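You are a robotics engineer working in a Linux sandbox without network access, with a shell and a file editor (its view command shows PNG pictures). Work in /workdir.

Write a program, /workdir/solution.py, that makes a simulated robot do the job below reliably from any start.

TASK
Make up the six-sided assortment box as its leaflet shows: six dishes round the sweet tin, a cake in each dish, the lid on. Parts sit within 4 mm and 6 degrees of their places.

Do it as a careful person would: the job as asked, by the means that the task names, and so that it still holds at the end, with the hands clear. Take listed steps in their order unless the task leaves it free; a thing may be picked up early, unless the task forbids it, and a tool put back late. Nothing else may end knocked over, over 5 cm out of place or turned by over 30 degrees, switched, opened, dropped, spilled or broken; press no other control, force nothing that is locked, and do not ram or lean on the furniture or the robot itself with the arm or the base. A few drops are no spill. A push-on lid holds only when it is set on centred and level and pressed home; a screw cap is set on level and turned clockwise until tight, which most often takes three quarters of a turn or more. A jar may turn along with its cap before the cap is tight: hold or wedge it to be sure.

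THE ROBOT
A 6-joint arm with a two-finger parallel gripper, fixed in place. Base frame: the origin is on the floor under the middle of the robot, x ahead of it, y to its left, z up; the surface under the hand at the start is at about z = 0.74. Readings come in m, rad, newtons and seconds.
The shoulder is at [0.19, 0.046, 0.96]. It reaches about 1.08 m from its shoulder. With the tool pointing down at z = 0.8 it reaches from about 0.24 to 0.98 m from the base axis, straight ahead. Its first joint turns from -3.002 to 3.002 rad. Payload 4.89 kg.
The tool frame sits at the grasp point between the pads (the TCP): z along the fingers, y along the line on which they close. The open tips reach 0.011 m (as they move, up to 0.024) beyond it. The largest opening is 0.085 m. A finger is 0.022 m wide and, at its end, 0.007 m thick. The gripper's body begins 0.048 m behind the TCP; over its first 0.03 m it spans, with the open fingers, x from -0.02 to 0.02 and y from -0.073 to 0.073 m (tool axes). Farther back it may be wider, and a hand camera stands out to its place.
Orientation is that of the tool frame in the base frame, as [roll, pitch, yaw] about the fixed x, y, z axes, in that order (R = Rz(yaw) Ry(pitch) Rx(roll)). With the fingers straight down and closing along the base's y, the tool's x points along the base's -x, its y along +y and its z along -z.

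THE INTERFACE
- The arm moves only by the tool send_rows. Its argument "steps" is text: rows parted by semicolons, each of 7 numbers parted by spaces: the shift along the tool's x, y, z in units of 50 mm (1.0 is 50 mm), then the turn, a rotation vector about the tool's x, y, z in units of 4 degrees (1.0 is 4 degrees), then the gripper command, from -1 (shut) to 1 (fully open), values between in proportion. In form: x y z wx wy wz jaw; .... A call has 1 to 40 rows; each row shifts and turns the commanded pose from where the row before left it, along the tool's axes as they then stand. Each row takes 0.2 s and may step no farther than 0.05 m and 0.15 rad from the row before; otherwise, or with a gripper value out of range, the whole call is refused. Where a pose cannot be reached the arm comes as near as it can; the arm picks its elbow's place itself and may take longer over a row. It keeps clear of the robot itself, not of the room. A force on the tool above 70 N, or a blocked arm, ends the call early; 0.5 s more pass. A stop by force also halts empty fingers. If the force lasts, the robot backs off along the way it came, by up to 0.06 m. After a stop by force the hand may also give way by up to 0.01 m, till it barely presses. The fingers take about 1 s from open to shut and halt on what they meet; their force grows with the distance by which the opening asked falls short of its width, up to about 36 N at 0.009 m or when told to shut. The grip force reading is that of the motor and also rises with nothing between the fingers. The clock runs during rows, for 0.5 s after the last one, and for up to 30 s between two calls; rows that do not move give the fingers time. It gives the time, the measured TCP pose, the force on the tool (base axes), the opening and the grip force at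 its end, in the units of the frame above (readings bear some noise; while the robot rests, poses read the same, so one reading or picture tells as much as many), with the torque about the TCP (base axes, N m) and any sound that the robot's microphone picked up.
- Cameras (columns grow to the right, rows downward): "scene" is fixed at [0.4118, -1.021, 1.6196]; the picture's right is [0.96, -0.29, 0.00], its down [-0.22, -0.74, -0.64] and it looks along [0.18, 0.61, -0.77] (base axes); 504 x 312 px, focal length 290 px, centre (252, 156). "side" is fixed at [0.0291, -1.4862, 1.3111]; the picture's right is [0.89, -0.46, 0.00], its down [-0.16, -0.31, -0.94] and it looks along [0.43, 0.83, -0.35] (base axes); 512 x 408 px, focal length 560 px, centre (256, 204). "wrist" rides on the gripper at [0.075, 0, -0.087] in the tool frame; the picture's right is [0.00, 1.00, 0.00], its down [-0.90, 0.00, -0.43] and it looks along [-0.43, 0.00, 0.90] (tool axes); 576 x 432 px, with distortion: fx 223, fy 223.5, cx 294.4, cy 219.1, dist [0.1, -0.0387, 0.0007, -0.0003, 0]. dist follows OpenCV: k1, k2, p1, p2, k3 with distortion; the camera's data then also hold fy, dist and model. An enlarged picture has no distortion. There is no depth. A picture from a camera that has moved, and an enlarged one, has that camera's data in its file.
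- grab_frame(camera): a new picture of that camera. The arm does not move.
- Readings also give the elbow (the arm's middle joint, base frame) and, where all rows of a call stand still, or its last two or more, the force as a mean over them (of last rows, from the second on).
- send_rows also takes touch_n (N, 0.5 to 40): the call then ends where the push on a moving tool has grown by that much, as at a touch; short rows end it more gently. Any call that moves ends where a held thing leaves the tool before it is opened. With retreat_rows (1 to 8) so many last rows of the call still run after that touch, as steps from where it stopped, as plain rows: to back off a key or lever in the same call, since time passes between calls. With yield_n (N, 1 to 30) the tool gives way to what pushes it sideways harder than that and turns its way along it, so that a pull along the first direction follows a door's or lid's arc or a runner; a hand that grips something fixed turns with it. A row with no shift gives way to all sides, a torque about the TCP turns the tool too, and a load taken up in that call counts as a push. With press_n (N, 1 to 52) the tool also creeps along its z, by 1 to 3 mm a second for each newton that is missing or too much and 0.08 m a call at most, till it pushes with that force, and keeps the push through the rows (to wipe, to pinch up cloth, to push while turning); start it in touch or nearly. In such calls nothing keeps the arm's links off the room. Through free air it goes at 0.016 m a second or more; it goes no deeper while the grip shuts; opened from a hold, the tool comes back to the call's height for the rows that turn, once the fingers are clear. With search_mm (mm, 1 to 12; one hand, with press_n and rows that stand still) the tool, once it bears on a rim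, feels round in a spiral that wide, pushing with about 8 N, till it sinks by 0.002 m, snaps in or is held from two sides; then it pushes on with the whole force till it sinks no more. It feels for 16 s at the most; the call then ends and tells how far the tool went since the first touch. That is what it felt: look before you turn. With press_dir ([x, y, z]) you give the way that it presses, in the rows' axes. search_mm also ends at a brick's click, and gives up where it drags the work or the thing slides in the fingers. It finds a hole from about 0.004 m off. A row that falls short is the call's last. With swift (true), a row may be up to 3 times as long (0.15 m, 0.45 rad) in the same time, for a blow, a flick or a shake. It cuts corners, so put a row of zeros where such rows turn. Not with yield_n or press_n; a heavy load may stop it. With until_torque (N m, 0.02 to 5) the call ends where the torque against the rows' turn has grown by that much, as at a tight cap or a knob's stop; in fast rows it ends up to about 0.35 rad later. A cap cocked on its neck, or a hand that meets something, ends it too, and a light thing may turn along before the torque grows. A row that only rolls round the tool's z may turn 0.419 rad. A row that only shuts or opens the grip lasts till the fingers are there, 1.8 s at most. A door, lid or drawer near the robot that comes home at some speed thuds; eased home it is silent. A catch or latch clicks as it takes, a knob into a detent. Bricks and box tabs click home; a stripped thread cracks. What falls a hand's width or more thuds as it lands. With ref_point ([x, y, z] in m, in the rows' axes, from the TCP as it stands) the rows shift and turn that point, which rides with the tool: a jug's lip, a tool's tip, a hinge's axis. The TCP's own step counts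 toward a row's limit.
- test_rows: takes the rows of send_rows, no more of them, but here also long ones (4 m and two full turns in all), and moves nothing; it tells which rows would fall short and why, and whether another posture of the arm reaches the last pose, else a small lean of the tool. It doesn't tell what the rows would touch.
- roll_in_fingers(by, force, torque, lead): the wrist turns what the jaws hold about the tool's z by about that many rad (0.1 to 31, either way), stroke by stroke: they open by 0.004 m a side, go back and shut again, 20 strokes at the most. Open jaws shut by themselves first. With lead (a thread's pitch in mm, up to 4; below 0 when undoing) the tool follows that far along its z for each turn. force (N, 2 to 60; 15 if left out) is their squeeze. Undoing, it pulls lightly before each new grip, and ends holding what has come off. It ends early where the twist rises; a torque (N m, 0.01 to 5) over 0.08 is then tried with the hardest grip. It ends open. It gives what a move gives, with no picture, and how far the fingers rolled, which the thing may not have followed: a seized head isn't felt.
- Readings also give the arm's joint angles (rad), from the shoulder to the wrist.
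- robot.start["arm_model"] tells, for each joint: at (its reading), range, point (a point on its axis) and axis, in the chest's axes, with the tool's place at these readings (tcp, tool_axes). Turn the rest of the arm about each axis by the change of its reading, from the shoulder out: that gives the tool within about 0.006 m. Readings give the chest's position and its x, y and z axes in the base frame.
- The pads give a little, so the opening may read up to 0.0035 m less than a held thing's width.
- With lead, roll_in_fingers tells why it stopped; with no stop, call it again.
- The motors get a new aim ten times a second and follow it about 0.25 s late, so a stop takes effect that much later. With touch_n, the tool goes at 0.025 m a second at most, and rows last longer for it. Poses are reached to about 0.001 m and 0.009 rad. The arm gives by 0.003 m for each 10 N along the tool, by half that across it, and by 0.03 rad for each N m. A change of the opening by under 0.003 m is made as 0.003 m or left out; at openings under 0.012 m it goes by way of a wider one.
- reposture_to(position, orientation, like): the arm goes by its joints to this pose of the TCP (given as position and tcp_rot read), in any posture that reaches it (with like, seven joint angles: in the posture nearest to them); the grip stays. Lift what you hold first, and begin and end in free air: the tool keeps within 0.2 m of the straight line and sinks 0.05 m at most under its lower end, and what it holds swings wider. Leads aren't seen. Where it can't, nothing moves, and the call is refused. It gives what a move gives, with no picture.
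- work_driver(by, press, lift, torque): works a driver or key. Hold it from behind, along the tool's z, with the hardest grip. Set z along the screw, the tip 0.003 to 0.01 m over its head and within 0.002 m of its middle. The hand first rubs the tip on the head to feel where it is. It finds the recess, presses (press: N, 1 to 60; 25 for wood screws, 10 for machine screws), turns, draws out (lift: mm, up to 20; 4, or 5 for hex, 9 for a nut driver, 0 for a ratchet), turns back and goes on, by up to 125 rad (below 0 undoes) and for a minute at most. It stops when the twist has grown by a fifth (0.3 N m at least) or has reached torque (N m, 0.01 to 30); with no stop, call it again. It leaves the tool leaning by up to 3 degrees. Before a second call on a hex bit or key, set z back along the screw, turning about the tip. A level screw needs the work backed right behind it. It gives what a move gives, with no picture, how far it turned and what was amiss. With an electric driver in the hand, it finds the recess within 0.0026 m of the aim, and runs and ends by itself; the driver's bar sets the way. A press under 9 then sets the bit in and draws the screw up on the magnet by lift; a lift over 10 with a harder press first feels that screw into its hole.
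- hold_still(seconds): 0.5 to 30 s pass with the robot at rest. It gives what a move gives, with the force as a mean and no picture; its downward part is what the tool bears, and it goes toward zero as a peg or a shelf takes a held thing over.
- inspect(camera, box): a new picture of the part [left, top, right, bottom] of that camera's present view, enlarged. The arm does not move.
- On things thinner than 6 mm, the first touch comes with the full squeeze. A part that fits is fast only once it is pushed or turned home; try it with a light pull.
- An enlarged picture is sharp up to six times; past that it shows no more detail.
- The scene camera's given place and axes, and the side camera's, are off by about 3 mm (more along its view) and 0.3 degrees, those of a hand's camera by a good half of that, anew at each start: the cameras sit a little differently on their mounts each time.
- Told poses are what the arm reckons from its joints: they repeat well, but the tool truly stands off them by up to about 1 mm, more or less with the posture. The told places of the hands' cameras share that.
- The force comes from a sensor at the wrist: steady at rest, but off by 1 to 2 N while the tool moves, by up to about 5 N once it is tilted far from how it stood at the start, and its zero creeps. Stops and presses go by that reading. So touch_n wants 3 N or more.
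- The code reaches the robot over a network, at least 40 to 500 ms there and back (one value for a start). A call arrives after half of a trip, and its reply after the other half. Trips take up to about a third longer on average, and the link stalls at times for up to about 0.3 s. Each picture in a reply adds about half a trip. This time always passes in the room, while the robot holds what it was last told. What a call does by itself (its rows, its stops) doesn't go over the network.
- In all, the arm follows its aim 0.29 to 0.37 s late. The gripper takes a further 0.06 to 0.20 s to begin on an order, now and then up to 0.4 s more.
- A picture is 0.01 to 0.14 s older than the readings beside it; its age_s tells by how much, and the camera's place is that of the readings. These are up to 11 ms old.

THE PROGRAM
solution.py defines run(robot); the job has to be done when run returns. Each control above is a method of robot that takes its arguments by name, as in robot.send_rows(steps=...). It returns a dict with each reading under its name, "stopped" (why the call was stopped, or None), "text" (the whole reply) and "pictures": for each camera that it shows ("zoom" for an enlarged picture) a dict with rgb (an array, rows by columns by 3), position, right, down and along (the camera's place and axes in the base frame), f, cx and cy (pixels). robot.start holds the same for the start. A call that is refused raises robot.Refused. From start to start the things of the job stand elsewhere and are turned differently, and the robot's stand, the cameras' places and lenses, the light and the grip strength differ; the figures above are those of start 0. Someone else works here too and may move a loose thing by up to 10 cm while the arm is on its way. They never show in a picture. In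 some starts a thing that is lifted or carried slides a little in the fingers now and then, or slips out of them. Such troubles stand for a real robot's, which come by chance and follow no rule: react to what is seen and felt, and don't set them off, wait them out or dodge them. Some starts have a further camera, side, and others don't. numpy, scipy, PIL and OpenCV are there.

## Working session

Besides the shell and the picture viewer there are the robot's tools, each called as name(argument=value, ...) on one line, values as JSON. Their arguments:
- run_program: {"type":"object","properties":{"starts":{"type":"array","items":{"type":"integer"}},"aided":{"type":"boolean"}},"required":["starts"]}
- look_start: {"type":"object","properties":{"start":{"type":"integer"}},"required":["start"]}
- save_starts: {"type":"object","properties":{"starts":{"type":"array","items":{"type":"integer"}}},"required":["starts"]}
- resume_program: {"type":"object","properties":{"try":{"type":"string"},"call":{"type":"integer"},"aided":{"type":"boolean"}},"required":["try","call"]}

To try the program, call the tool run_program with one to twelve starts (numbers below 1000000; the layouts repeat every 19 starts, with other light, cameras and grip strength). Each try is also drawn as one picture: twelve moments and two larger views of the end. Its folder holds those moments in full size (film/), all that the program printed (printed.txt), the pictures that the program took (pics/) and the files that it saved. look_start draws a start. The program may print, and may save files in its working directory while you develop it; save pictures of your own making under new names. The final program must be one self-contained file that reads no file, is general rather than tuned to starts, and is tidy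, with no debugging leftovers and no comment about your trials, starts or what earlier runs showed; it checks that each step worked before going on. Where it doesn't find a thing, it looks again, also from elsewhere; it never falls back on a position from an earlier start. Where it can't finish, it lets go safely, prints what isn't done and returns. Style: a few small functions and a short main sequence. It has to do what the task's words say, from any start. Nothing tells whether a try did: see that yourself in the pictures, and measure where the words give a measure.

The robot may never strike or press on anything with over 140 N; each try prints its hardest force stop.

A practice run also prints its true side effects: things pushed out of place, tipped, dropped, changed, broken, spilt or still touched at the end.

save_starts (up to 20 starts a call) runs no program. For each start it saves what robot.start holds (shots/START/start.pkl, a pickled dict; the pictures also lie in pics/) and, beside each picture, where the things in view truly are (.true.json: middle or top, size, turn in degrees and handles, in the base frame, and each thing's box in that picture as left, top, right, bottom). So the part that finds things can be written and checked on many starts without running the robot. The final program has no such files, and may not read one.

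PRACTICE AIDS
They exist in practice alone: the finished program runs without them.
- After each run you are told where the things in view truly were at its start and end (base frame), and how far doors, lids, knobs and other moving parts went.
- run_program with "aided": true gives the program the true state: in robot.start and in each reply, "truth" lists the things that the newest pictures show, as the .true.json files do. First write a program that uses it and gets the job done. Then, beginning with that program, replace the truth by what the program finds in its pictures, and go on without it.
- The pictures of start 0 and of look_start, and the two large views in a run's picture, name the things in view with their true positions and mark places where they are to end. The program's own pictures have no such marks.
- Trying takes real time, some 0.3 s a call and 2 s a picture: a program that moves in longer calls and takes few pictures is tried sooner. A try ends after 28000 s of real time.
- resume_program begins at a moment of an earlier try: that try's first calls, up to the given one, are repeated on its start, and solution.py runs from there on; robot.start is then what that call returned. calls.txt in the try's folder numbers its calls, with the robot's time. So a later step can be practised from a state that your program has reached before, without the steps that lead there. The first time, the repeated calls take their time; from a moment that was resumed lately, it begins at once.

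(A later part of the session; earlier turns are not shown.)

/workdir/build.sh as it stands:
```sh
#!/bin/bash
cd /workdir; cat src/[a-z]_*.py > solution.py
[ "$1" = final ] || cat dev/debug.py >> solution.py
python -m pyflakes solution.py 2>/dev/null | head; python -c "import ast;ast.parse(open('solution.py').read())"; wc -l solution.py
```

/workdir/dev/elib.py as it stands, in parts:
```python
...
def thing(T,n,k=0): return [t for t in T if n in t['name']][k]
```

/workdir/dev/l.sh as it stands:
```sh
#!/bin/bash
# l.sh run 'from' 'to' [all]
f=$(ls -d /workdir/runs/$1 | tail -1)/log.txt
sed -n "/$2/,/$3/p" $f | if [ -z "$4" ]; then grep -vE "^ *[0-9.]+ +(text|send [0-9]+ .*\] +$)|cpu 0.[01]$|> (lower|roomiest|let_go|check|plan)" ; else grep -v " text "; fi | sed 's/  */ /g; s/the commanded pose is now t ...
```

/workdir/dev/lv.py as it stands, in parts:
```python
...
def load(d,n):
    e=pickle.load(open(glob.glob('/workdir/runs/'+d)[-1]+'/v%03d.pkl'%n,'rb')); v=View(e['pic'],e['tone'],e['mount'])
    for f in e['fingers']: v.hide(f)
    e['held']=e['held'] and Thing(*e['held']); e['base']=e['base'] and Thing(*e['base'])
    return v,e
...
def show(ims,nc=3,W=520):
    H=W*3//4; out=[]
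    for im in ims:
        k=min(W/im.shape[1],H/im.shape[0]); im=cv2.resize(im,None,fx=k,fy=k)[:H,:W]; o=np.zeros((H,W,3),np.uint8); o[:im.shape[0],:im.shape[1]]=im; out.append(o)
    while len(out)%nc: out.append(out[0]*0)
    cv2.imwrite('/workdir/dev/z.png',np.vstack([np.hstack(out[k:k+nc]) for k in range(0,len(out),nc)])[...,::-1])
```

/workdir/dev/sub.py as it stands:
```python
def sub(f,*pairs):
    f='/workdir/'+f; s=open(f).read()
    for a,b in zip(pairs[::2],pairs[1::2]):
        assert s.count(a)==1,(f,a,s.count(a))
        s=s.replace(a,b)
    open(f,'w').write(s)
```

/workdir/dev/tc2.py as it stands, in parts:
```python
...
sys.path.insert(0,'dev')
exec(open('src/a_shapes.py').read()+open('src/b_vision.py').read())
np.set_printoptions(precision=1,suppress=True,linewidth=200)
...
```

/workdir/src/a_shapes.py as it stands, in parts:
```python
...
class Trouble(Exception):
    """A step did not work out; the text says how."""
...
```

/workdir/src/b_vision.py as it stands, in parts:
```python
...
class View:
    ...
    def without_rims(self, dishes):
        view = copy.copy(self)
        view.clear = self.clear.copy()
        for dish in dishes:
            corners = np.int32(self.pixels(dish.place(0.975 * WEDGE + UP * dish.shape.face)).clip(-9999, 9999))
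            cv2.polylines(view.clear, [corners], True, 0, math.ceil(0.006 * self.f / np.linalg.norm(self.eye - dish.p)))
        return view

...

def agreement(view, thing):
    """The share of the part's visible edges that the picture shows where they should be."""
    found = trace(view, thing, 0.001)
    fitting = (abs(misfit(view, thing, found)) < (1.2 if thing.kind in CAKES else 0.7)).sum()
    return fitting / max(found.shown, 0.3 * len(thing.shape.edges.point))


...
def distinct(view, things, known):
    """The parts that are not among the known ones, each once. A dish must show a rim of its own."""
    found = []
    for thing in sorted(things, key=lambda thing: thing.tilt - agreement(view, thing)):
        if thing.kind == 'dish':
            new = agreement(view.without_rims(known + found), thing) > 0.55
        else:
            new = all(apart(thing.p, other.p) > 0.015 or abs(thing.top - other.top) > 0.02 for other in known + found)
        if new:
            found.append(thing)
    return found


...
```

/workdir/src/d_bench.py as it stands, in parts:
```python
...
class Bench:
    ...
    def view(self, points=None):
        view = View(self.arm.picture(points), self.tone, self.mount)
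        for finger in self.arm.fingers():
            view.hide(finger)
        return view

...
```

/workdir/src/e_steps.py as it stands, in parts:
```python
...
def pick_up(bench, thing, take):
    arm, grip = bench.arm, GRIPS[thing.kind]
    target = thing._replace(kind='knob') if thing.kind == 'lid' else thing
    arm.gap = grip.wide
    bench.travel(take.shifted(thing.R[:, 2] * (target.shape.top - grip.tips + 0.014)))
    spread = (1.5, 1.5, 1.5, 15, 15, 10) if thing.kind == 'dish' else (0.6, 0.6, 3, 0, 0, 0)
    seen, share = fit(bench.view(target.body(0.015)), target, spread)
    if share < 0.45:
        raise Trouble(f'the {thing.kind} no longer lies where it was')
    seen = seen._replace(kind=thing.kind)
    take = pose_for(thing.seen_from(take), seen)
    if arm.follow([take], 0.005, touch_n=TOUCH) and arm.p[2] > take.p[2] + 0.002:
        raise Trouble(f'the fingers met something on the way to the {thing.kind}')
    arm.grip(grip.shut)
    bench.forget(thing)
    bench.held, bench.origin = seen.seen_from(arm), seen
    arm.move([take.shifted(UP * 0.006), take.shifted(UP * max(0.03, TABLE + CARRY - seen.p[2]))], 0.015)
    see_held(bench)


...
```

View /workdir/dev/z.png

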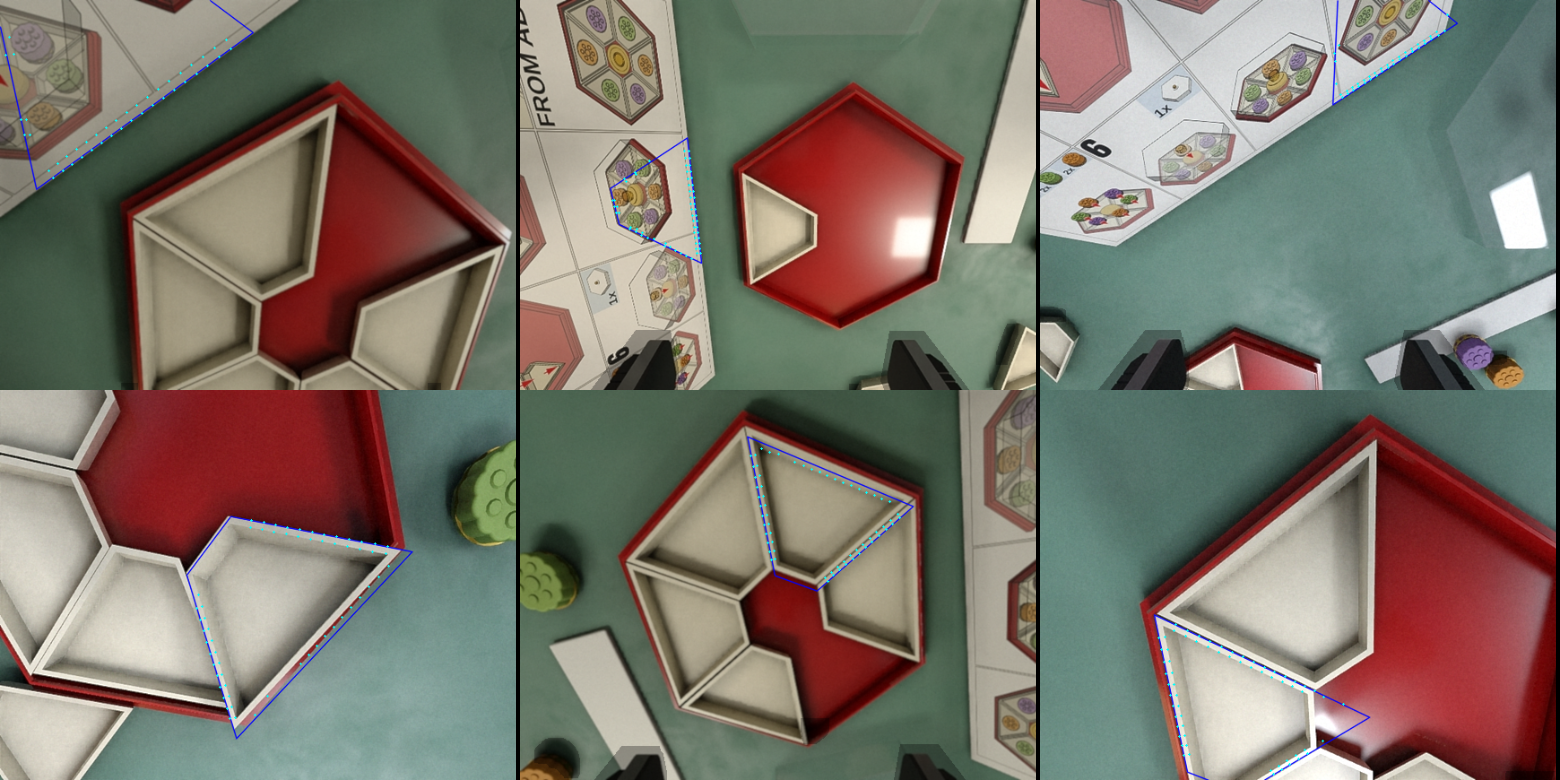

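```bash
cd /workdir && python - <<'E'
import sys; sys.path.insert(0,'dev')
from sub import sub
sub('src/b_vision.py',
'''def agreement(view, thing):
    """The share of the part's visible edges that the picture shows where they should be."""''',
'''def agreement(view, thing, least=0.3):
    """The share of the part's visible edges that the picture shows where they should be. At least
    so much of them counts as visible."""''',
'max(found.shown, 0.3 * len(thing.shape.edges.point))','max(found.shown, least * len(thing.shape.edges.point))',
'''new = agreement(view.without_rims(known + found), thing) > 0.55''','''new = agreement(view, thing, 0.9) > 0.8 and agreement(view.without_rims(known + found), thing) > 0.55''')
sub('src/e_steps.py','''    if share < 0.45:
        raise Trouble(f'the {thing.kind} no longer''','''    if share < (0.7 if thing.kind == 'dish' and thing.tilt > 0.02 else 0.45):
        raise Trouble(f'the {thing.kind} no longer''')
E
./build.sh; grep -v " send " runs/018_start24/log.txt | sed 's/  */ /g' | cut -c1-150 | sed -n '4,40p' | grep -v None
```

```text
1251 solution.py
 45.3 settle#13 locate knob(780.2 -185.8 z0.0 y0.0 t0.0) -> lid(780.1 -185.1 z0.0 y29.2 t0.0) 0.67 0.75 0.35
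 45.3 < examine lid(780.1 -185.1 z0.0 y29.2 t0.0) cpu 0.2
 45.3 loose dish(691.2 318.2 z0.0 y-165.0 t0.0) dish(827.2 338.2 z0.0 y165.0 t0.0) dish(719.2 502.2 z0.0 y15.0 t0.0) dish(475.2 282.2 z0.0 y0.0 t0.0) 
 45.3 > fill 0
 45.3 > examine dish(691.2 318.2 z0.0 y-165.0 t0.0)
 49.7 settle#14 locate dish(691.2 318.2 z0.0 y-165.0 t0.0) -> dish(691.4 318.5 z0.0 y-163.1 t0.0) 1.00 1.00
 49.7 settle#14 locate dish(801.2 312.2 z0.0 y35.0 t0.0) -> dish(804.5 311.4 z15.1 y40.5 t12.8) 0.07 0.81
 49.7 settle#14 locate dish(692.7 316.7 z10.0 y-165.0 t0.0) -> dish(691.4 318.5 z0.0 y-163.0 t0.0) 1.00 1.00
 49.7 settle#14 locate dish(688.2 334.7 z10.0 y-165.0 t0.0) -> dish(683.5 331.7 z3.6 y-166.2 t46.1) 0.41 0.70
 49.7 < examine dish(683.5 331.7 z3.6 y-166.2 t46.1) cpu 1.0
 49.7 > plan dish(683.5 331.7 z3.6 y-166.2 t46.1) .
 49.7 > set_aside dish(683.5 331.7 z3.6 y-166.2 t46.1)
 49.7 > survey
 49.7 > review
 53.6 fit#15 refind_base base(752.1 93.4 z0.0 y1.7 t0.0) q0.94 d [ 0.2 -0. 0. ] [ 0. 0. -0.]
 53.6 < review . cpu 0.1
 68.6 > examine lid(779.9 -184.8 z0.0 y0.0 t0.0)
 75.8 settle#22 locate knob(779.9 -184.8 z0.0 y0.0 t0.0) -> lid(780.1 -184.6 z0.0 y29.5 t0.0) 0.79 0.88 0.38
 75.8 < examine lid(780.1 -184.6 z0.0 y29.5 t0.0) cpu 0.2
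 75.8 loose dish(692.9 316.2 z0.0 y-165.0 t0.0) dish(716.9 500.2 z0.0 y15.0 t0.0) dish(828.9 340.2 z0.0 y165.0 t0.0) dish(984.9 432.2 z0.0 y-45.0 t0.0
 75.8 > plan dish(683.5 331.7 z3.6 y-166.2 t46.1) . True
 75.8 < plan ([662 308 z44.5 h1.83 l0.03 r0.17], dish(400.0 415.0 z0.0 y-166.2 t0.0)) cpu 0.2
 75.8 > pick_up dish(683.5 331.7 z3.6 y-166.2 t46.1) [662 308 z44.5 h1.83 l0.03 r0.17]
 81.7 fit#23 pick_up dish(683.5 329.3 z2.9 y-165.9 t46.0) q0.51 d [0.6 2.3 1. ] [0. 0.1 0.3]
 87.7 ! pick_up the dish is not in the fingers
 87.7 ! set_aside the dish is not in the fingers
 87.7 > free_hand
 90.9 > review
```

run_program(starts=[20,23,24,25,26])

```text
start 20: the program ran to its end; ended at 1520 s after 886 calls; force stops 0; side effects: none; picture: runs/019_start20/film.png
truly, at the start (base frame, m): assortment box base middle [0.763, 0.089, 0.752], turned -93.0 degrees; wedge dish middle [0.531, 0.35, 0.749], turned -59.0 degrees; wedge dish middle [0.545, 0.501, 0.749], turned 90.0 degrees; wedge dish middle [0.716, 0.319, 0.749], turned 103.0 degrees; wedge dish middle [0.689, 0.478, 0.749], turned -112.0 degrees; wedge dish middle [0.834, 0.323, 0.749], turned -91.0 degrees; wedge dish middle [0.928, 0.479, 0.749], turned 118.0 degrees; lotus cake middle [0.462, 0.142, 0.755], turned -150.0 degrees; mung bean cake middle [0.485, -0.144, 0.755], turned 123.0 degrees; taro cake middle [0.576, -0.241, 0.761], turned -174.0 degrees; lotus cake middle [0.482, -0.009, 0.755], turned -22.0 degrees; mung bean cake middle [0.587, 0.163, 0.755], turned 31.0 degrees; taro cake middle [0.547, -0.307, 0.76], turned 100.0 degrees; round sweet tin middle [0.783, -0.224, 0.762], turned -93.0 degrees; assortment box lid middle [0.78, -0.185, 0.778], turned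 -60.0 degrees; cake board middle [0.582, -0.11, 0.743], turned -90.0 degrees
truly, at the end (base frame, m): assortment box base middle [0.763, 0.089, 0.752], turned -94.0 degrees; wedge dish middle [0.732, 0.152, 0.754], turned 26.0 degrees; wedge dish middle [0.724, 0.031, 0.754], turned 146.0 degrees; wedge dish middle [0.833, 0.084, 0.754], turned -94.0 degrees; wedge dish middle [0.694, 0.095, 0.754], turned 86.0 degrees; wedge dish middle [0.803, 0.147, 0.754], turned -33.0 degrees; wedge dish middle [0.795, 0.026, 0.754], turned -154.0 degrees; lotus cake middle [0.69, 0.094, 0.764], turned -154.0 degrees; mung bean cake middle [0.721, 0.027, 0.764], turned 147.0 degrees; taro cake middle [0.731, 0.157, 0.764], turned -154.0 degrees; lotus cake middle [0.838, 0.085, 0.764], turned -33.0 degrees; mung bean cake middle [0.806, 0.151, 0.764], turned 26.0 degrees; taro cake middle [0.527, -0.272, 0.761], turned 34.0 degrees; round sweet tin middle [0.764, 0.089, 0.767], turned -101.0 degrees; assortment box lid middle [0.63, 0.355, 0.778], turned -61.0 degrees; flat sweet carton middle [0.74, -0.47, 0.785], turned -180.0 degrees
Part 13: the move was stopped: stopped in row 5: the held thing left the tool; the commanded pose is now the measured one.
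Part 13: no taro was found.
Part 13: no taro was found.
Part 13: no taro was found.
Part 13: no taro was found.
Part 13: no taro was found.
Part 13: no taro was found.
Part 13: no taro was found.
Part 13: no taro was found.
Part 13: no taro was found.
Part 13: no taro was found.
Part 13: no taro was found.
Not done: the taro could not be put in its place. Still to pack: taro, lid
t 1520.1 views 355 packed 12

start 23: the program ran to its end; ended at 945 s after 503 calls; force stops 0; side effects: none; picture: runs/019_start23/film.png
truly, at the start (base frame, m): assortment box base middle [0.819, -0.053, 0.752], turned -88.0 degrees; wedge dish middle [0.61, 0.175, 0.749], turned -116.0 degrees; wedge dish middle [0.648, 0.328, 0.749], turned 89.0 degrees; wedge dish middle [0.784, 0.189, 0.749], turned -92.0 degrees; wedge dish middle [0.766, 0.346, 0.749], turned 111.0 degrees; wedge dish middle [0.901, 0.181, 0.749], turned 101.0 degrees; wedge dish middle [0.915, 0.336, 0.749], turned -3.0 degrees; lotus cake middle [0.588, -0.317, 0.758], turned 86.0 degrees; mung bean cake middle [0.592, -0.377, 0.759], turned -90.0 degrees; taro cake middle [0.607, -0.173, 0.761], turned -2.0 degrees; lotus cake middle [0.54, -0.203, 0.755], turned 115.0 degrees; mung bean cake middle [0.544, 0.034, 0.755], turned -130.0 degrees; taro cake middle [0.479, -0.37, 0.755], turned 155.0 degrees; round sweet tin middle [0.85, -0.383, 0.762], turned -81.0 degrees; assortment box lid middle [0.83, -0.335, 0.778], turned -60.0 degrees; cake board middle [0.632, -0.26, 0.743], turned -90.0 degrees
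truly, at the end (base frame, m): assortment box base middle [0.818, -0.05, 0.752], turned -89.0 degrees; wedge dish middle [0.852, 0.011, 0.754], turned -29.0 degrees; wedge dish middle [0.748, -0.051, 0.754], turned 91.0 degrees; wedge dish middle [0.888, -0.049, 0.754], turned -89.0 degrees; wedge dish middle [0.782, 0.01, 0.754], turned 31.0 degrees; wedge dish middle [0.784, -0.111, 0.754], turned 151.0 degrees; wedge dish middle [0.855, -0.109, 0.754], turned -149.0 degrees; lotus cake middle [0.744, -0.052, 0.764], turned 90.0 degrees; mung bean cake middle [0.781, -0.116, 0.764], turned 151.0 degrees; taro cake middle [0.781, 0.014, 0.764], turned -28.0 degrees; lotus cake middle [0.894, -0.049, 0.764], turned 89.0 degrees; mung bean cake middle [0.855, 0.016, 0.764], turned -149.0 degrees; taro cake middle [0.858, -0.115, 0.764], turned 150.0 degrees; round sweet tin middle [0.818, -0.05, 0.767], turned -83.0 degrees; assortment box lid middle [0.819, -0.05, 0.79], turned -88.0 degrees; assortment box leaflet middle [1.066, -0.051, 0.873], turned -90.0 degrees
Part 4: the move was stopped: stopped in row 5: the held thing left the tool; the commanded pose is now the measured one.
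Part 8: the lotus no longer lies where it was.
t 944.6 views 151 packed 14

start 24: the program ran to its end; ended at 779 s after 500 calls; force stops 0; side effects: none; picture: runs/019_start24/film.png
truly, at the start (base frame, m): assortment box base middle [0.752, 0.093, 0.752], turned -88.0 degrees; wedge dish middle [0.472, 0.282, 0.749], turned -90.0 degrees; wedge dish middle [0.559, 0.481, 0.749], turned 30.0 degrees; wedge dish middle [0.691, 0.318, 0.749], turned 107.0 degrees; wedge dish middle [0.718, 0.502, 0.749], turned -77.0 degrees; wedge dish middle [0.827, 0.339, 0.749], turned 74.0 degrees; wedge dish middle [0.987, 0.433, 0.749], turned -136.0 degrees; lotus cake middle [0.504, 0.112, 0.755], turned 172.0 degrees; mung bean cake middle [0.582, -0.224, 0.761], turned -90.0 degrees; taro cake middle [0.496, -0.077, 0.755], turned -126.0 degrees; lotus cake middle [0.504, -0.17, 0.755], turned -111.0 degrees; mung bean cake middle [0.494, 0.001, 0.755], turned -49.0 degrees; taro cake middle [0.504, -0.258, 0.755], turned 114.0 degrees; round sweet tin middle [0.428, -0.216, 0.762], turned 95.0 degrees; assortment box lid middle [0.78, -0.185, 0.778], turned -60.0 degrees; cake board middle [0.582, -0.11, 0.743], turned -90.0 degrees
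truly, at the end (base frame, m): assortment box base middle [0.753, 0.094, 0.752], turned -89.0 degrees; wedge dish middle [0.717, 0.154, 0.754], turned 31.0 degrees; wedge dish middle [0.683, 0.093, 0.754], turned 91.0 degrees; wedge dish middle [0.823, 0.095, 0.754], turned -89.0 degrees; wedge dish middle [0.718, 0.034, 0.754], turned 151.0 degrees; wedge dish middle [0.788, 0.155, 0.754], turned -29.0 degrees; wedge dish middle [0.789, 0.034, 0.754], turned -149.0 degrees; lotus cake middle [0.827, 0.096, 0.764], turned 151.0 degrees; mung bean cake middle [0.717, 0.029, 0.764], turned -89.0 degrees; taro cake middle [0.714, 0.158, 0.764], turned -89.0 degrees; lotus cake middle [0.678, 0.093, 0.764], turned -92.0 degrees; mung bean cake middle [0.789, 0.159, 0.764], turned -30.0 degrees; taro cake middle [0.792, 0.031, 0.764], turned 91.0 degrees; round sweet tin middle [0.753, 0.094, 0.767], turned 92.0 degrees; assortment box lid middle [0.753, 0.094, 0.79], turned -89.0 degrees; assortment box leaflet middle [1.014, 0.1, 0.873], turned -90.0 degrees
Part 1: the dish no longer lies where it was.
Part 2: the move was stopped: stopped in row 5: the held thing left the tool; the commanded pose is now the measured one.
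Part 2: the move was stopped: stopped in row 10: the held thing left the tool; the commanded pose is now the measured one.
Part 6: the move was stopped: stopped in row 5: the held thing left the tool; the commanded pose is now the measured one.
Part 7: no tin was found.
t 778.8 views 170 packed 14

start 25: the program ran to its end; ended at 1720 s after 912 calls; force stops 0; side effects: mung cake broken; picture: runs/019_start25/film.png
truly, at the start (base frame, m): assortment box base middle [0.768, -0.329, 0.752], turned -87.0 degrees; wedge dish middle [0.455, -0.205, 0.749], turned -179.0 degrees; wedge dish middle [0.614, 0.078, 0.749], turned 96.0 degrees; wedge dish middle [0.708, -0.085, 0.749], turned -172.0 degrees; wedge dish middle [0.74, 0.049, 0.749], turned -87.0 degrees; wedge dish middle [0.398, -0.074, 0.749], turned -82.0 degrees; wedge dish middle [1.017, -0.003, 0.749], turned -103.0 degrees; lotus cake middle [0.587, -0.364, 0.761], turned -98.0 degrees; mung bean cake middle [0.54, -0.463, 0.759], turned 75.0 degrees; taro cake middle [0.491, -0.318, 0.755], turned -124.0 degrees; lotus cake middle [0.483, -0.75, 0.755], turned 176.0 degrees; mung bean cake middle [0.479, -0.393, 0.755], turned -71.0 degrees; taro cake middle [0.451, -0.647, 0.755], turned 104.0 degrees; round sweet tin middle [0.71, -0.749, 0.762], turned -56.0 degrees; assortment box lid middle [0.78, -0.585, 0.778], turned -60.0 degrees; flat sweet carton middle [0.74, 0.27, 0.785], turned 0.0 degrees
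truly, at the end (base frame, m): assortment box base middle [0.768, -0.329, 0.752], turned -88.0 degrees; wedge dish middle [0.732, -0.269, 0.754], turned 32.0 degrees; wedge dish middle [0.735, -0.39, 0.754], turned 152.0 degrees; wedge dish middle [0.838, -0.327, 0.754], turned -88.0 degrees; wedge dish middle [0.802, -0.267, 0.754], turned -28.0 degrees; wedge dish middle [0.699, -0.331, 0.754], turned 92.0 degrees; wedge dish middle [0.806, -0.388, 0.754], turned -148.0 degrees; lotus cake middle [0.844, -0.327, 0.764], turned -87.0 degrees; mung bean cake middle [0.803, -0.264, 0.764], turned 92.0 degrees; taro cake middle [0.729, -0.266, 0.764], turned -88.0 degrees; lotus cake middle [0.695, -0.332, 0.764], turned 152.0 degrees; mung bean cake middle [0.734, -0.396, 0.764], turned -89.0 degrees; taro cake middle [0.81, -0.392, 0.764], turned 91.0 degrees; round sweet tin middle [0.768, -0.329, 0.767], turned -57.0 degrees; assortment box lid middle [0.78, -0.585, 0.778], turned -60.0 degrees
Part 1: the dish no longer lies where it was.
Part 2: the move was stopped: stopped in row 10: the held thing left the tool; the commanded pose is now the measured one.
Part 4: the move was stopped: stopped in row 5: the held thing left the tool; the commanded pose is now the measured one.
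Part 9: the mung is not in the fingers.
Part 9: the mung is not in the fingers.
Part 9: no mung was found.
Part 9: no mung was found.
Part 9: no mung was found.
Part 9: no mung was found.
Part 9: no mung was found.
Part 9: no mung was found.
Part 9: no mung was found.
Part 9: no mung was found.
Part 9: no mung was found.
Part 9: no mung was found.
Part 9: no mung was found.
Not done: the mung could not be put in its place. Still to pack: lotus, mung, lid
t 1719.6 views 353 packed 11

start 26: the program ran to its end; ended at 484 s after 294 calls; force stops 0; side effects: none; picture: runs/019_start26/film.png
truly, at the start (base frame, m): assortment box base middle [0.691, 0.38, 0.752], turned -48.0 degrees; wedge dish middle [0.345, 0.393, 0.749], turned -11.0 degrees; wedge dish middle [0.247, 0.514, 0.749], turned -111.0 degrees; wedge dish middle [0.465, 0.499, 0.749], turned 127.0 degrees; wedge dish middle [0.365, 0.663, 0.749], turned -54.0 degrees; wedge dish middle [0.575, 0.614, 0.749], turned -46.0 degrees; wedge dish middle [0.58, 0.83, 0.749], turned -42.0 degrees; lotus cake middle [0.492, 0.341, 0.755], turned -146.0 degrees; mung bean cake middle [0.614, 0.075, 0.755], turned 118.0 degrees; taro cake middle [0.441, 0.217, 0.755], turned -163.0 degrees; lotus cake middle [0.728, 0.095, 0.761], turned -45.0 degrees; mung bean cake middle [0.603, 0.225, 0.761], turned -140.0 degrees; taro cake middle [0.801, -0.114, 0.755], turned -161.0 degrees; round sweet tin middle [0.722, -0.063, 0.762], turned -159.0 degrees; assortment box lid middle [0.895, 0.208, 0.778], turned -15.0 degrees; flat sweet carton middle [0.262, 0.785, 0.785], turned 45.0 degrees
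truly, at the end (base frame, m): assortment box base middle [0.69, 0.38, 0.752], turned -48.0 degrees; wedge dish middle [0.623, 0.402, 0.754], turned 72.0 degrees; wedge dish middle [0.703, 0.311, 0.754], turned -168.0 degrees; wedge dish middle [0.674, 0.448, 0.754], turned 12.0 degrees; wedge dish middle [0.637, 0.334, 0.754], turned 132.0 degrees; wedge dish middle [0.743, 0.426, 0.754], turned -48.0 degrees; wedge dish middle [0.757, 0.359, 0.754], turned -108.0 degrees; lotus cake middle [0.746, 0.43, 0.764], turned -109.0 degrees; mung bean cake middle [0.705, 0.307, 0.764], turned 133.0 degrees; taro cake middle [0.619, 0.404, 0.764], turned -168.0 degrees; lotus cake middle [0.633, 0.331, 0.764], turned -52.0 degrees; mung bean cake middle [0.674, 0.454, 0.764], turned -107.0 degrees; taro cake middle [0.761, 0.358, 0.764], turned -169.0 degrees; round sweet tin middle [0.69, 0.381, 0.767], turned -151.0 degrees; assortment box lid middle [0.69, 0.38, 0.79], turned 12.0 degrees; assortment box leaflet middle [0.858, 0.575, 0.873], turned -45.0 degrees
t 483.9 views 83 packed 14
```

```bash
cd /workdir; grep -n "> fill 12" runs/019_start20/log.txt; W=200 dev/l.sh 019_start20 '> fill 12' 'no taro was found' | head -60
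```

```text
683: 598.1 > fill 12
 598.1 > fill 12
 598.1 > examine taro(547.5 -307.4 z0.0 y0.0 t0.0)
 602.6 settle#110 locate taro(544.5 -307.4 z0.0 y0.0 t0.0) -> taro(549.7 -307.3 z6.1 y11.0 t14.3) 1.00 0.88 0.88
 602.6 < examine taro(549.7 -307.3 z6.1 y11.0 t14.3) cpu 0.3
 602.6 > pick_up taro(549.7 -307.3 z6.1 y11.0 t14.3) [543 -306 z48.8 h0.25 l0.00 r-0.06]
 607.3 fit#111 pick_up taro(550.0 -307.1 z5.3 y11.0 t14.3) q0.86 d [ 0.2 0.2 -0.8] [0. 0. 0.]
 609.8 send 7 [543 -306 z48.0 h0.25 l0.00 r-0.06] gap 60/60.5 F0.2 err [-0.2 0.1 -0.3] [ 2.2 -2.7 -1.5] f [0.8 0.5 1.5] T 
 614.7 send 5 [543 -306 z87.7 h0.25 l0.00 r-0.06] gap 37/37.3 F0.1 err [-0.6 0.8 0.2] [ 0.3 -3.2 -0.5] f [0.1 0.3 0.8] STOP stopped in row 5: the held thing left the tool;  
 614.7 ! pick_up the move was stopped: stopped in row 5: the held thing left the tool; 
 614.7 > free_hand
 618.4 > review
 622.5 fit#112 refind_base base(764.3 88.8 z0.0 y-3.8 t0.0) q0.96 d [0.4 0.1 0. ] [0. 0. 0.]
 622.5 settle#112 review lotus(839.2 84.1 z8.0 y-3.6 t0.0) -> lotus(838.5 84.2 z8.0 y-3.5 t0.0) 0.96 0.75 0.75
 622.5 settle#112 review mung(807.1 152.2 z8.0 y55.2 t0.0) -> mung(806.9 151.3 z8.0 y55.2 t0.0) 1.00 0.92 0.96
 622.5 settle#112 review taro(731.5 157.5 z8.0 y56.3 t0.0) -> taro(731.3 157.5 z8.0 y56.3 t0.0) 1.00 0.88 0.92
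 622.5 settle#112 review lotus(690.0 93.4 z8.0 y-3.7 t0.0) -> lotus(690.1 93.5 z8.0 y-3.7 t0.0) 0.96 0.96 0.96
 622.5 settle#112 review mung(721.8 26.1 z8.0 y57.2 t0.0) -> mung(721.3 26.6 z8.0 y57.2 t0.0) 0.83 0.83 0.83
 622.5 < review . cpu 0.6
 622.5 > examine taro(549.6 -306.5 z0.0 y11.0 t0.0)
 627.0 settle#113 locate taro(525.6 -270.5 z0.0 y0.0 t0.0) -> None 0.33 0.42 0.33
 629.6 settle#114 locate taro(524.6 -269.5 z0.0 y0.0 t0.0) -> None 0.46 0.42 0.46
 629.6 < examine None cpu 0.3
 629.6 > survey 0.0
 629.6 > review
 633.7 fit#115 refind_base base(764.2 88.6 z0.0 y-3.8 t0.0) q0.79 d [-0.1 -0.2 0. ] [0. 0. 0.]
 633.7 settle#115 review lotus(838.4 84.0 z8.0 y-3.5 t0.0) -> lotus(838.5 83.9 z8.0 y-3.5 t0.0) 0.88 0.79 0.75
 633.7 settle#115 review mung(806.8 151.1 z8.0 y55.2 t0.0) -> mung(806.9 151.3 z8.0 y55.2 t0.0) 1.00 0.96 0.96
 633.7 settle#115 review taro(731.2 157.3 z8.0 y56.3 t0.0) -> taro(731.5 157.6 z8.0 y56.3 t0.0) 1.00 0.92 0.92
 633.7 settle#115 review lotus(690.0 93.3 z8.0 y-3.7 t0.0) -> lotus(690.1 93.4 z8.0 y-3.7 t0.0) 0.96 0.96 0.96
 633.7 settle#115 review mung(721.3 26.4 z8.0 y57.2 t0.0) -> mung(721.3 26.4 z8.0 y57.2 t0.0) 0.83 0.79 0.79
 633.7 < review . cpu 0.6
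 652.9 settle#115 locate knob(814.2 82.6 z12.0 y0.0 t0.0) -> None 0.50 0.50 0.50
 652.9 settle#115 locate knob(755.2 74.6 z12.0 y0.0 t0.0) -> None 0.25 0.29 0.25
 652.9 settle#115 locate knob(744.2 89.6 z12.0 y0.0 t0.0) -> None 0.17 0.17 0.17
 652.9 loose lid(631.1 354.9 z0.8 y28.8 t0.3) tall [([0.75, -0.51], 0.835), ([0.76, 0.73], 0.835), ([1.03, 0.09], 1.01)]
 652.9 > survey 0.14
 652.9 > review
 660.5 fit#122 refind_base base(764.3 89.1 z0.0 y-3.7 t0.0) q0.88 d [0.1 0.5 0. ] [0. 0. 0.]
 660.5 settle#122 review lotus(838.6 84.4 z8.0 y-3.5 t0.0) -> lotus(838.8 84.4 z8.0 y-3.3 t0.0) 0.96 0.83 0.83
 660.5 settle#122 review mung(807.0 151.8 z8.0 y55.3 t0.0) -> mung(806.8 151.5 z8.0 y55.3 t0.0) 0.96 0.79 0.83
 660.5 settle#122 review taro(731.5 158.1 z8.0 y56.3 t0.0) -> taro(731.5 157.8 z8.0 y56.3 t0.0) 0.79 0.67 0.67
 660.5 settle#122 review lotus(690.2 93.8 z8.0 y-3.6 t0.0) -> lotus(690.0 93.5 z8.0 y-3.6 t0.0) 0.88 0.88 0.88
 660.5 settle#122 review mung(721.5 26.8 z8.0 y57.2 t0.0) -> mung(721.8 26.5 z8.0 y57.2 t0.0) 1.00 1.00 1.00
 660.5 < review . cpu 0.6
 677.8 settle#122 locate knob(820.3 78.1 z12.0 y0.0 t0.0) -> None 0.25 0.50 0.46
 677.8 settle#122 locate knob(747.3 84.1 z12.0 y0.0 t0.0) -> None 0.21 0.25 0.25
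 677.8 settle#122 locate knob(761.3 70.1 z12.0 y0.0 t0.0) -> None 0.21 0.17 0.21
 677.8 loose lid(631.1 354.9 z0.8 y28.8 t0.3) tall [([0.76, -0.5], 0.835), ([0.78, 0.72], 0.835), ([1.05, 0.09], 1.01)]
 677.8 > survey -0.07
 677.8 > review
 685.8 fit#129 refind_base base(763.3 88.7 z0.0 y-3.7 t0.0) q0.83 d [-1. -0.4 0. ] [0. 0. 0.1]
 685.8 settle#129 review lotus(837.7 84.1 z8.0 y-3.3 t0.0) -> lotus(837.4 83.1 z8.0 y-3.3 t0.0) 1.00 1.00 1.00
 685.8 settle#129 review mung(805.7 151.2 z8.0 y55.4 t0.0) -> mung(805.6 150.8 z8.0 y55.4 t0.0) 1.00 1.00 1.00
 685.8 settle#129 review taro(730.4 157.5 z8.0 y56.4 t0.0) -> taro(730.5 157.2 z8.0 y56.4 t0.0) 0.71 0.67 0.67
 685.8 settle#129 review lotus(688.9 93.1 z8.0 y-3.6 t0.0) -> lotus(689.0 93.0 z8.0 y-3.6 t0.0) 0.75 0.75 0.75
 685.8 settle#129 review mung(720.8 26.2 z8.0 y57.3 t0.0) -> mung(721.4 25.5 z8.0 y57.3 t0.0) 0.96 0.83 0.83
 685.8 < review . cpu 0.6
 703.3 settle#129 locate knob(760.3 81.7 z12.0 y0.0 t0.0) -> None 0.21 0.25 0.25
 703.3 settle#129 locate knob(776.3 72.7 z12.0 y0.0 t0.0) -> None 0.25 0.12 0.29
 703.3 settle#129 locate knob(780.3 93.7 z12.0 y0.0 t0.0) -> None 0.21 0.17 0.21
```

```bash
cd /workdir && W=200 dev/l.sh 019_start25 '> fill 8' 'no mung was found' all | grep -v "review dish\|> lower\|> roomiest" | head -90
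```

```text
 452.2 > fill 8
 452.2 > examine mung(540.0 -462.5 z0.0 y0.0 t0.0)
 455.8 send 10 [605 -500 z133.0 h-0.52 l0.00 r0.00] gap 85/85.3 F0.0 err [-0.6 0.2 0.5] [-3.3 5.4 -2. ] f [0.6 0.1 1.2] 
 455.8 settle#68 locate mung(539.0 -463.5 z0.0 y0.0 t0.0) -> mung(544.9 -463.0 z6.5 y44.0 t14.3) 1.00 0.92 0.62
 455.8 < examine mung(544.9 -463.0 z6.5 y44.0 t14.3) cpu 0.2
 455.8 > plan mung(544.9 -463.0 z6.5 y44.0 t14.3) .
 455.8 < plan ([538 -464 z49.2 h-0.25 l0.00 r0.06], mung(804.6 -263.2 z8.0 y122.1 t0.0)) cpu 0.1
 455.8 > pick_up mung(544.9 -463.0 z6.5 y44.0 t14.3) [538 -464 z49.2 h-0.25 l0.00 r0.06]
 459.3 send 7 [532 -464 z74.4 h-0.25 l0.00 r0.06] gap 60/60.5 F0.0 err [ 0.4 -0.1 -0.5] [ 7.7 -0.1 1.5] f [0.5 0.1 0.9] 
 459.3 fit#69 pick_up mung(545.2 -462.9 z3.3 y44.0 t14.3) q0.75 d [-0.2 0.4 -3.1] [0. 0. 0.]
 462.1 send 7 [538 -464 z46.0 h-0.25 l0.00 r0.06] gap 60/60.5 F0.1 err [ 0.2 0.3 -0.1] [-3.9 -1.2 0.5] f [0.9 0. 1.4] T 
 464.3 send 1 [538 -464 z46.0 h-0.25 l0.00 r0.06] gap 37/38.1 F1.2 err [-0. 0.2 -0.2] [-4.2 -2.2 0.5] f [0.2 0.3 0. ] STOP stopped in row 1: the held thing left the tool;  
 465.5 send 1 [538 -464 z45.8 h-0.25 l0.01 r0.06] gap 37/38.1 F0.9 err [0. 0. 0.] [0. 0. 0.] f [0.2 0.2 0.5] 
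 467.4 send 5 [538 -464 z87.7 h-0.25 l0.00 r0.06] gap 37/38.1 F1.3 err [-0.1 0.4 -0. ] [-4.2 -2.2 0.5] f [ 0.9 0.1 -0.4] 
 467.4 > seat mung(37.5 65.0 z-732.0 y120.0 t0.0) 8
 473.3 send 22 [806 -260 z80.9 h1.10 l-0.24 r-0.00] gap 37/38.1 F0.7 err [ 0.2 -0.1 0.5] [4.7 3. 2. ] f [0.1 0.7 0.6] 
 473.3 ! seat the mung is not in the fingers
 473.3 > free_hand
 474.4 send 1 [806 -260 z81.4 h1.10 l-0.23 r0.00] gap 37/38.1 F0.5 err [ 0. 0. -0.2] [-0. -0. -1.] f [0.2 0.6 0.8] 
 475.6 send 1 [806 -260 z81.4 h1.10 l-0.23 r0.00] gap 37/38.1 F0.8 err [ 0. 0. -0.1] [-0. -0. -1.] f [0. 0.7 0.7] 
 481.0 send 22 [538 -464 z75.8 h-0.25 l0.01 r0.06] gap 37/38.1 F1.0 err [-0.5 0.3 -0.7] [ 3.6 -2. 2. ] f [0.2 0.2 0.2] 
 484.2 send 11 [538 -464 z45.8 h-0.25 l0.01 r0.06] gap 37/38.1 F0.5 err [-0.4 0.3 0.4] [-0.5 2.2 -3. ] f [ 0.9 0.1 -0.4] T 
 484.2 < lower True cpu 0.0
 485.7 send 1 [538 -464 z45.8 h-0.25 l0.01 r0.06] gap 51/50.8 F0.1 err [-0.4 0.3 0.4] [-0.5 2.2 -3. ] f [0.8 0.1 0. ] 
 486.9 send 1 [538 -464 z45.8 h-0.25 l0.01 r0.06] gap 51/50.8 F0.1 err [-0.4 0.3 0.4] [-0.5 2.2 -3. ] f [ 0.8 0.1 -0.1] 
 488.7 send 4 [538 -464 z95.8 h-0.25 l0.01 r0.06] gap 51/50.8 F0.0 err [-0.5 0.3 0.6] [-0.5 2.2 -3. ] f [ 0.6 -0.2 -0.3] 
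 488.7 > review
 492.1 send 12 [790 -335 z213.0 h-0.26 l0.00 r0.00] gap 85/84.9 F0.0 err [ 0.6 0.1 -0.4] [-3.5 0.9 -2.8] f [-0.3 0. 0.1] 
 492.1 fit#71 refind_base base(769.2 -329.1 z0.0 y2.1 t0.0) q1.00 d [-0.2 0.4 0. ] [ 0. 0. -0.]
 492.1 settle#71 review lotus(845.6 -326.5 z8.0 y62.4 t0.0) -> lotus(844.9 -326.6 z8.0 y62.6 t0.0) 1.00 0.71 0.67
 492.1 < review . cpu 0.3
 492.1 > examine mung(545.2 -462.9 z3.3 y44.0 t14.3)
 495.7 send 10 [618 -482 z136.3 h-0.26 l0.00 r0.00] gap 85/84.9 F0.0 err [-0.3 0.1 0.4] [-3.5 0.9 -2.8] f [1.3 0.3 1. ] 
 495.7 settle#72 locate mung(539.2 -461.9 z0.0 y0.0 t0.0) -> mung(544.4 -461.5 z4.2 y45.0 t14.6) 0.75 0.75 0.75
 495.7 < examine mung(544.4 -461.5 z4.2 y45.0 t14.6) cpu 0.3
 495.7 > plan mung(544.4 -461.5 z4.2 y45.0 t14.6) .
 495.7 < plan ([536 -463 z45.5 h0.26 l0.13 r-0.02], mung(804.3 -262.8 z8.0 y62.1 t0.0)) cpu 0.1
 495.7 > pick_up mung(544.4 -461.5 z4.2 y45.0 t14.6) [536 -463 z45.5 h0.26 l0.13 r-0.02]
 499.9 send 9 [529 -464 z70.7 h0.26 l0.13 r-0.02] gap 60/60.1 F0.0 err [0.4 0. 0. ] [7.1 3.4 2.7] f [ 1.6 -0.1 0.1] 
 499.9 fit#73 pick_up mung(544.8 -461.2 z2.1 y45.0 t14.6) q0.79 d [ 0.1 0.2 -2.2] [0. 0. 0.]
 502.7 send 7 [536 -463 z43.4 h0.26 l0.13 r-0.02] gap 60/60.1 F0.1 err [-0.3 -0.3 -0.3] [ 1.7 -3.2 3.8] f [ 0.9 0.2 -0.1] T 
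 504.3 send 1 [536 -463 z43.4 h0.26 l0.13 r-0.02] gap 37/37.5 F1.4 err [-0.3 -0.3 0. ] [-6.8 1.7 1.9] f [1.5 0.1 0.5] 
 505.4 send 1 [536 -463 z43.4 h0.26 l0.13 r-0.02] gap 37/37.5 F0.8 err [-0.3 -0.3 0. ] [-6.8 1.7 1.9] f [1.3 0.2 0.7] 
 507.4 send 5 [536 -463 z86.3 h0.26 l0.13 r-0.02] gap 37/37.5 F1.7 err [-0.3 0. -0.2] [-6.8 1.7 1.9] f [ 1.5 -0.4 -1.3] 
 507.4 > seat mung(37.5 65.0 z-732.0 y60.0 t0.0) 8
 513.2 send 22 [806 -262 z80.2 h0.56 l-0.12 r-0.01] gap 37/37.5 F1.6 err [ 0.5 -1.2 1.8] [ 3.6 -7.7 -1.6] f [-0.5 -0.2 0.7] 
 513.2 fit#75 seat base(769.3 -328.7 z0.0 y2.1 t0.0) q1.00 d [0.2 0.3 0. ] [0. 0. 0.]
 515.1 send 2 [806 -262 z78.2 h0.56 l-0.12 r-0.01] gap 37/37.5 F0.9 err [ 0.1 -0.1 -0.2] [ 1.9 4.3 -2.8] f [-0.1 0.4 0.1] 
 518.2 send 11 [806 -262 z50.2 h0.56 l-0.12 r-0.01] gap 37/37.5 F1.3 err [ 0.2 -0.4 0.5] [ 1.9 4.3 -2.8] f [ 0.3 -0.2 0.1] T 
 518.2 < lower True cpu 0.0
 518.2 > let_go
 519.8 send 1 [806 -262 z50.2 h0.56 l-0.12 r-0.01] gap 51/51.2 F0.0 err [ 0.3 -0.2 -0.3] [-4.6 -2.2 -1.7] f [ 0.2 -0.7 0.4] 
 521.0 send 1 [806 -262 z50.2 h0.56 l-0.12 r-0.01] gap 51/51.2 F0.1 err [ 0.3 -0.2 -0.4] [-4.6 -2.2 -1.7] f [ 0.2 -0.8 0.3] 
 522.9 send 5 [806 -262 z95.2 h0.56 l-0.12 r-0.01] gap 51/51.2 F0.0 err [-0.7 -0.4 0.9] [-4.6 -2.2 -1.7] f [ 0.2 0.5 -0.3] 
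 522.9 < let_go mung(804.4 -262.7 z8.5 y61.9 t0.3) cpu 0.0
 522.9 < seat mung(804.4 -262.7 z8.5 y61.9 t0.3) cpu 0.1
 522.9 > review 8
 525.3 send 7 [788 -318 z213.0 h0.52 l0.00 r0.00] gap 85/85.3 F0.1 err [ 0.7 -0.3 -0.9] [ 6.8 -0.7 4. ] f [0.8 0.5 0. ] 
 525.3 fit#76 refind_base base(769.1 -328.7 z0.0 y2.1 t0.0) q1.00 d [-0.2 0. 0. ] [ 0. 0. -0.]
 525.3 settle#76 review lotus(844.8 -326.3 z8.0 y62.6 t0.0) -> lotus(844.3 -327.2 z8.0 y62.6 t0.0) 0.88 0.71 0.71
 525.3 settle#76 review mung(804.2 -262.8 z8.5 y61.9 t0.3) -> mung(802.9 -266.7 z8.2 y120.9 t8.6) 0.75 0.62 0.71
 525.3 < review . cpu 0.4
 525.3 > examine mung(802.9 -266.7 z8.2 y120.9 t8.6)
 529.3 send 11 [822 -194 z141.2 h1.31 l0.00 r0.00] gap 85/85.3 F0.1 err [ 0.3 -0.6 -0.5] [-5.3 7.2 -1.4] f [ 1.1 -0.2 -0.2] 
 529.3 settle#77 locate mung(804.9 -263.7 z8.0 y0.0 t0.0) -> mung(804.4 -262.8 z8.0 y1.0 t0.0) 0.92 0.62 0.62
 529.3 < examine mung(804.4 -262.8 z8.0 y1.0 t0.0) cpu 0.2
 529.3 > fill 9
 529.3 > examine taro(495.0 -318.5 z0.0 y0.0 t0.0)
 533.1 send 11 [514 -246 z133.0 h1.31 l0.00 r0.00] gap 85/85.3 F0.2 err [-0.2 -0.8 -1.6] [ 3.4 -6.7 -0.4] f [0.6 0.5 0.2] 
 533.1 settle#78 locate taro(491.0 -318.5 z0.0 y0.0 t0.0) -> taro(491.3 -318.2 z0.0 y26.0 t0.0) 1.00 1.00 1.00
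 533.1 < examine taro(491.3 -318.2 z0.0 y26.0 t0.0) cpu 0.3
 533.1 > plan taro(491.3 -318.2 z0.0 y26.0 t0.0) .
 533.1 < plan ([491 -318 z41.0 h1.31 l-0.00 r0.00], taro(729.3 -265.2 z8.0 y62.1 t0.0)) cpu 0.1
 533.1 > pick_up taro(491.3 -318.2 z0.0 y26.0 t0.0) [491 -318 z41.0 h1.31 l-0.00 r0.00]
 536.5 send 6 [491 -318 z67.0 h1.31 l0.00 r0.00] gap 60/60.5 F0.0 err [0.6 0.3 0.5] [-4.3 -0.5 -0.4] f [0.6 0.1 0. ] 
 536.5 fit#79 pick_up taro(491.1 -318.1 z-0.1 y26.0 t0.0) q0.79 d [-0.1 0.2 -0.1] [0. 0. 0.]
 539.3 send 7 [491 -318 z40.9 h1.31 l0.00 r0.00] gap 60/60.5 F0.2 err [-0.2 -0.5 0. ] [ 1.4 5.4 -0.4] f [ 0.4 -0.2 0. ] T 
 540.9 send 1 [491 -318 z40.9 h1.31 l0.00 r0.00] gap 37/36.9 F6.2 err [-0.1 -0.4 0.6] [ 1.4 5.4 -0.4] f [0.6 0.1 1.5] 
 542.0 send 1 [491 -318 z40.9 h1.31 l0.00 r0.00] gap 37/36.9 F5.7 err [-0.1 -0.3 0.6] [ 1.4 5.4 -0.4] f [0.1 0. 2.2] 
 544.0 send 5 [491 -318 z86.0 h1.31 l0.00 r0.00] gap 37/36.9 F5.0 err [-0.5 -0. 0.3] [ 1.4 5.4 -0.4] f [ 0.3 -0.3 -0.9] 
 544.0 > seat taro(-37.5 65.0 z-732.0 y60.0 t0.0) 9
 547.8 send 12 [729 -266 z79.6 h1.94 l-0.00 r0.01] gap 37/36.9 F5.2 err [0.1 0.4 0.5] [ 4.1 -5. 4.3] f [-0.1 -0.3 -0.6] 
 547.8 fit#81 seat base(768.6 -328.8 z0.0 y2.1 t0.0) q1.00 d [-0.5 -0.1 0. ] [0. 0. 0.]
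 549.7 send 2 [729 -266 z77.6 h1.94 l-0.00 r0.01] gap 37/36.9 F5.6 err [ 0.1 -0.2 0.4] [-4.1 -0.5 -4.9] f [ 0.9 -0.2 -0.1] 
 552.8 send 11 [729 -266 z49.6 h1.94 l0.00 r0.01] gap 37/36.9 F5.6 err [ 0.4 -0.4 1.1] [-2.8 -1.1 4.1] f [0. 0. 2.5] T 
 552.8 < lower True cpu 0.0
 552.8 > let_go
 554.4 send 1 [729 -266 z49.6 h1.94 l0.00 r0.01] gap 51/51.2 F0.1 err [-0.3 0.2 0.2] [1.9 6.1 4.1] f [-0.2 -0.3 -0.2] 
 555.6 send 1 [729 -266 z49.6 h1.94 l0.00 r0.01] gap 51/51.2 F0.1 err [-0.3 0.2 0.2] [1.9 6.1 4.1] f [ 0.1 -0.1 -0.1] 
 557.5 send 5 [729 -266 z94.6 h1.94 l0.00 r0.01] gap 51/51.2 F0.1 err [ 0.2 0.1 -0.6] [1.9 6.1 4.1] f [ 0.3 -0.1 -0.1] 
```

```bash
cd /workdir && cat > dev/t1.py <<'E'
exec(open('/workdir/dev/lv.py').read())
ims=[]
for run,ns in [('019_start20',[110,111,113,114]),('019_start25',[68,69,70,72,73,74,76,77])]:
    for n in ns:
        try: im=cv2.imread('/workdir/runs/%s/d%03d.jpg'%(run,n))[...,::-1]
        except Exception: im=np.uint8(load(run,n)[0].rgb)
        ims.append(im)
show(ims,4,400)
E
python dev/t1.py
```

```text
[ WARN:0@0.651] global loadsave.cpp:275 findDecoder imread_('/workdir/runs/019_start25/d070.jpg'): can't open/read file: check file path/integrity
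[ WARN:0@0.738] global loadsave.cpp:275 findDecoder imread_('/workdir/runs/019_start25/d074.jpg'): can't open/read file: check file path/integrity
```

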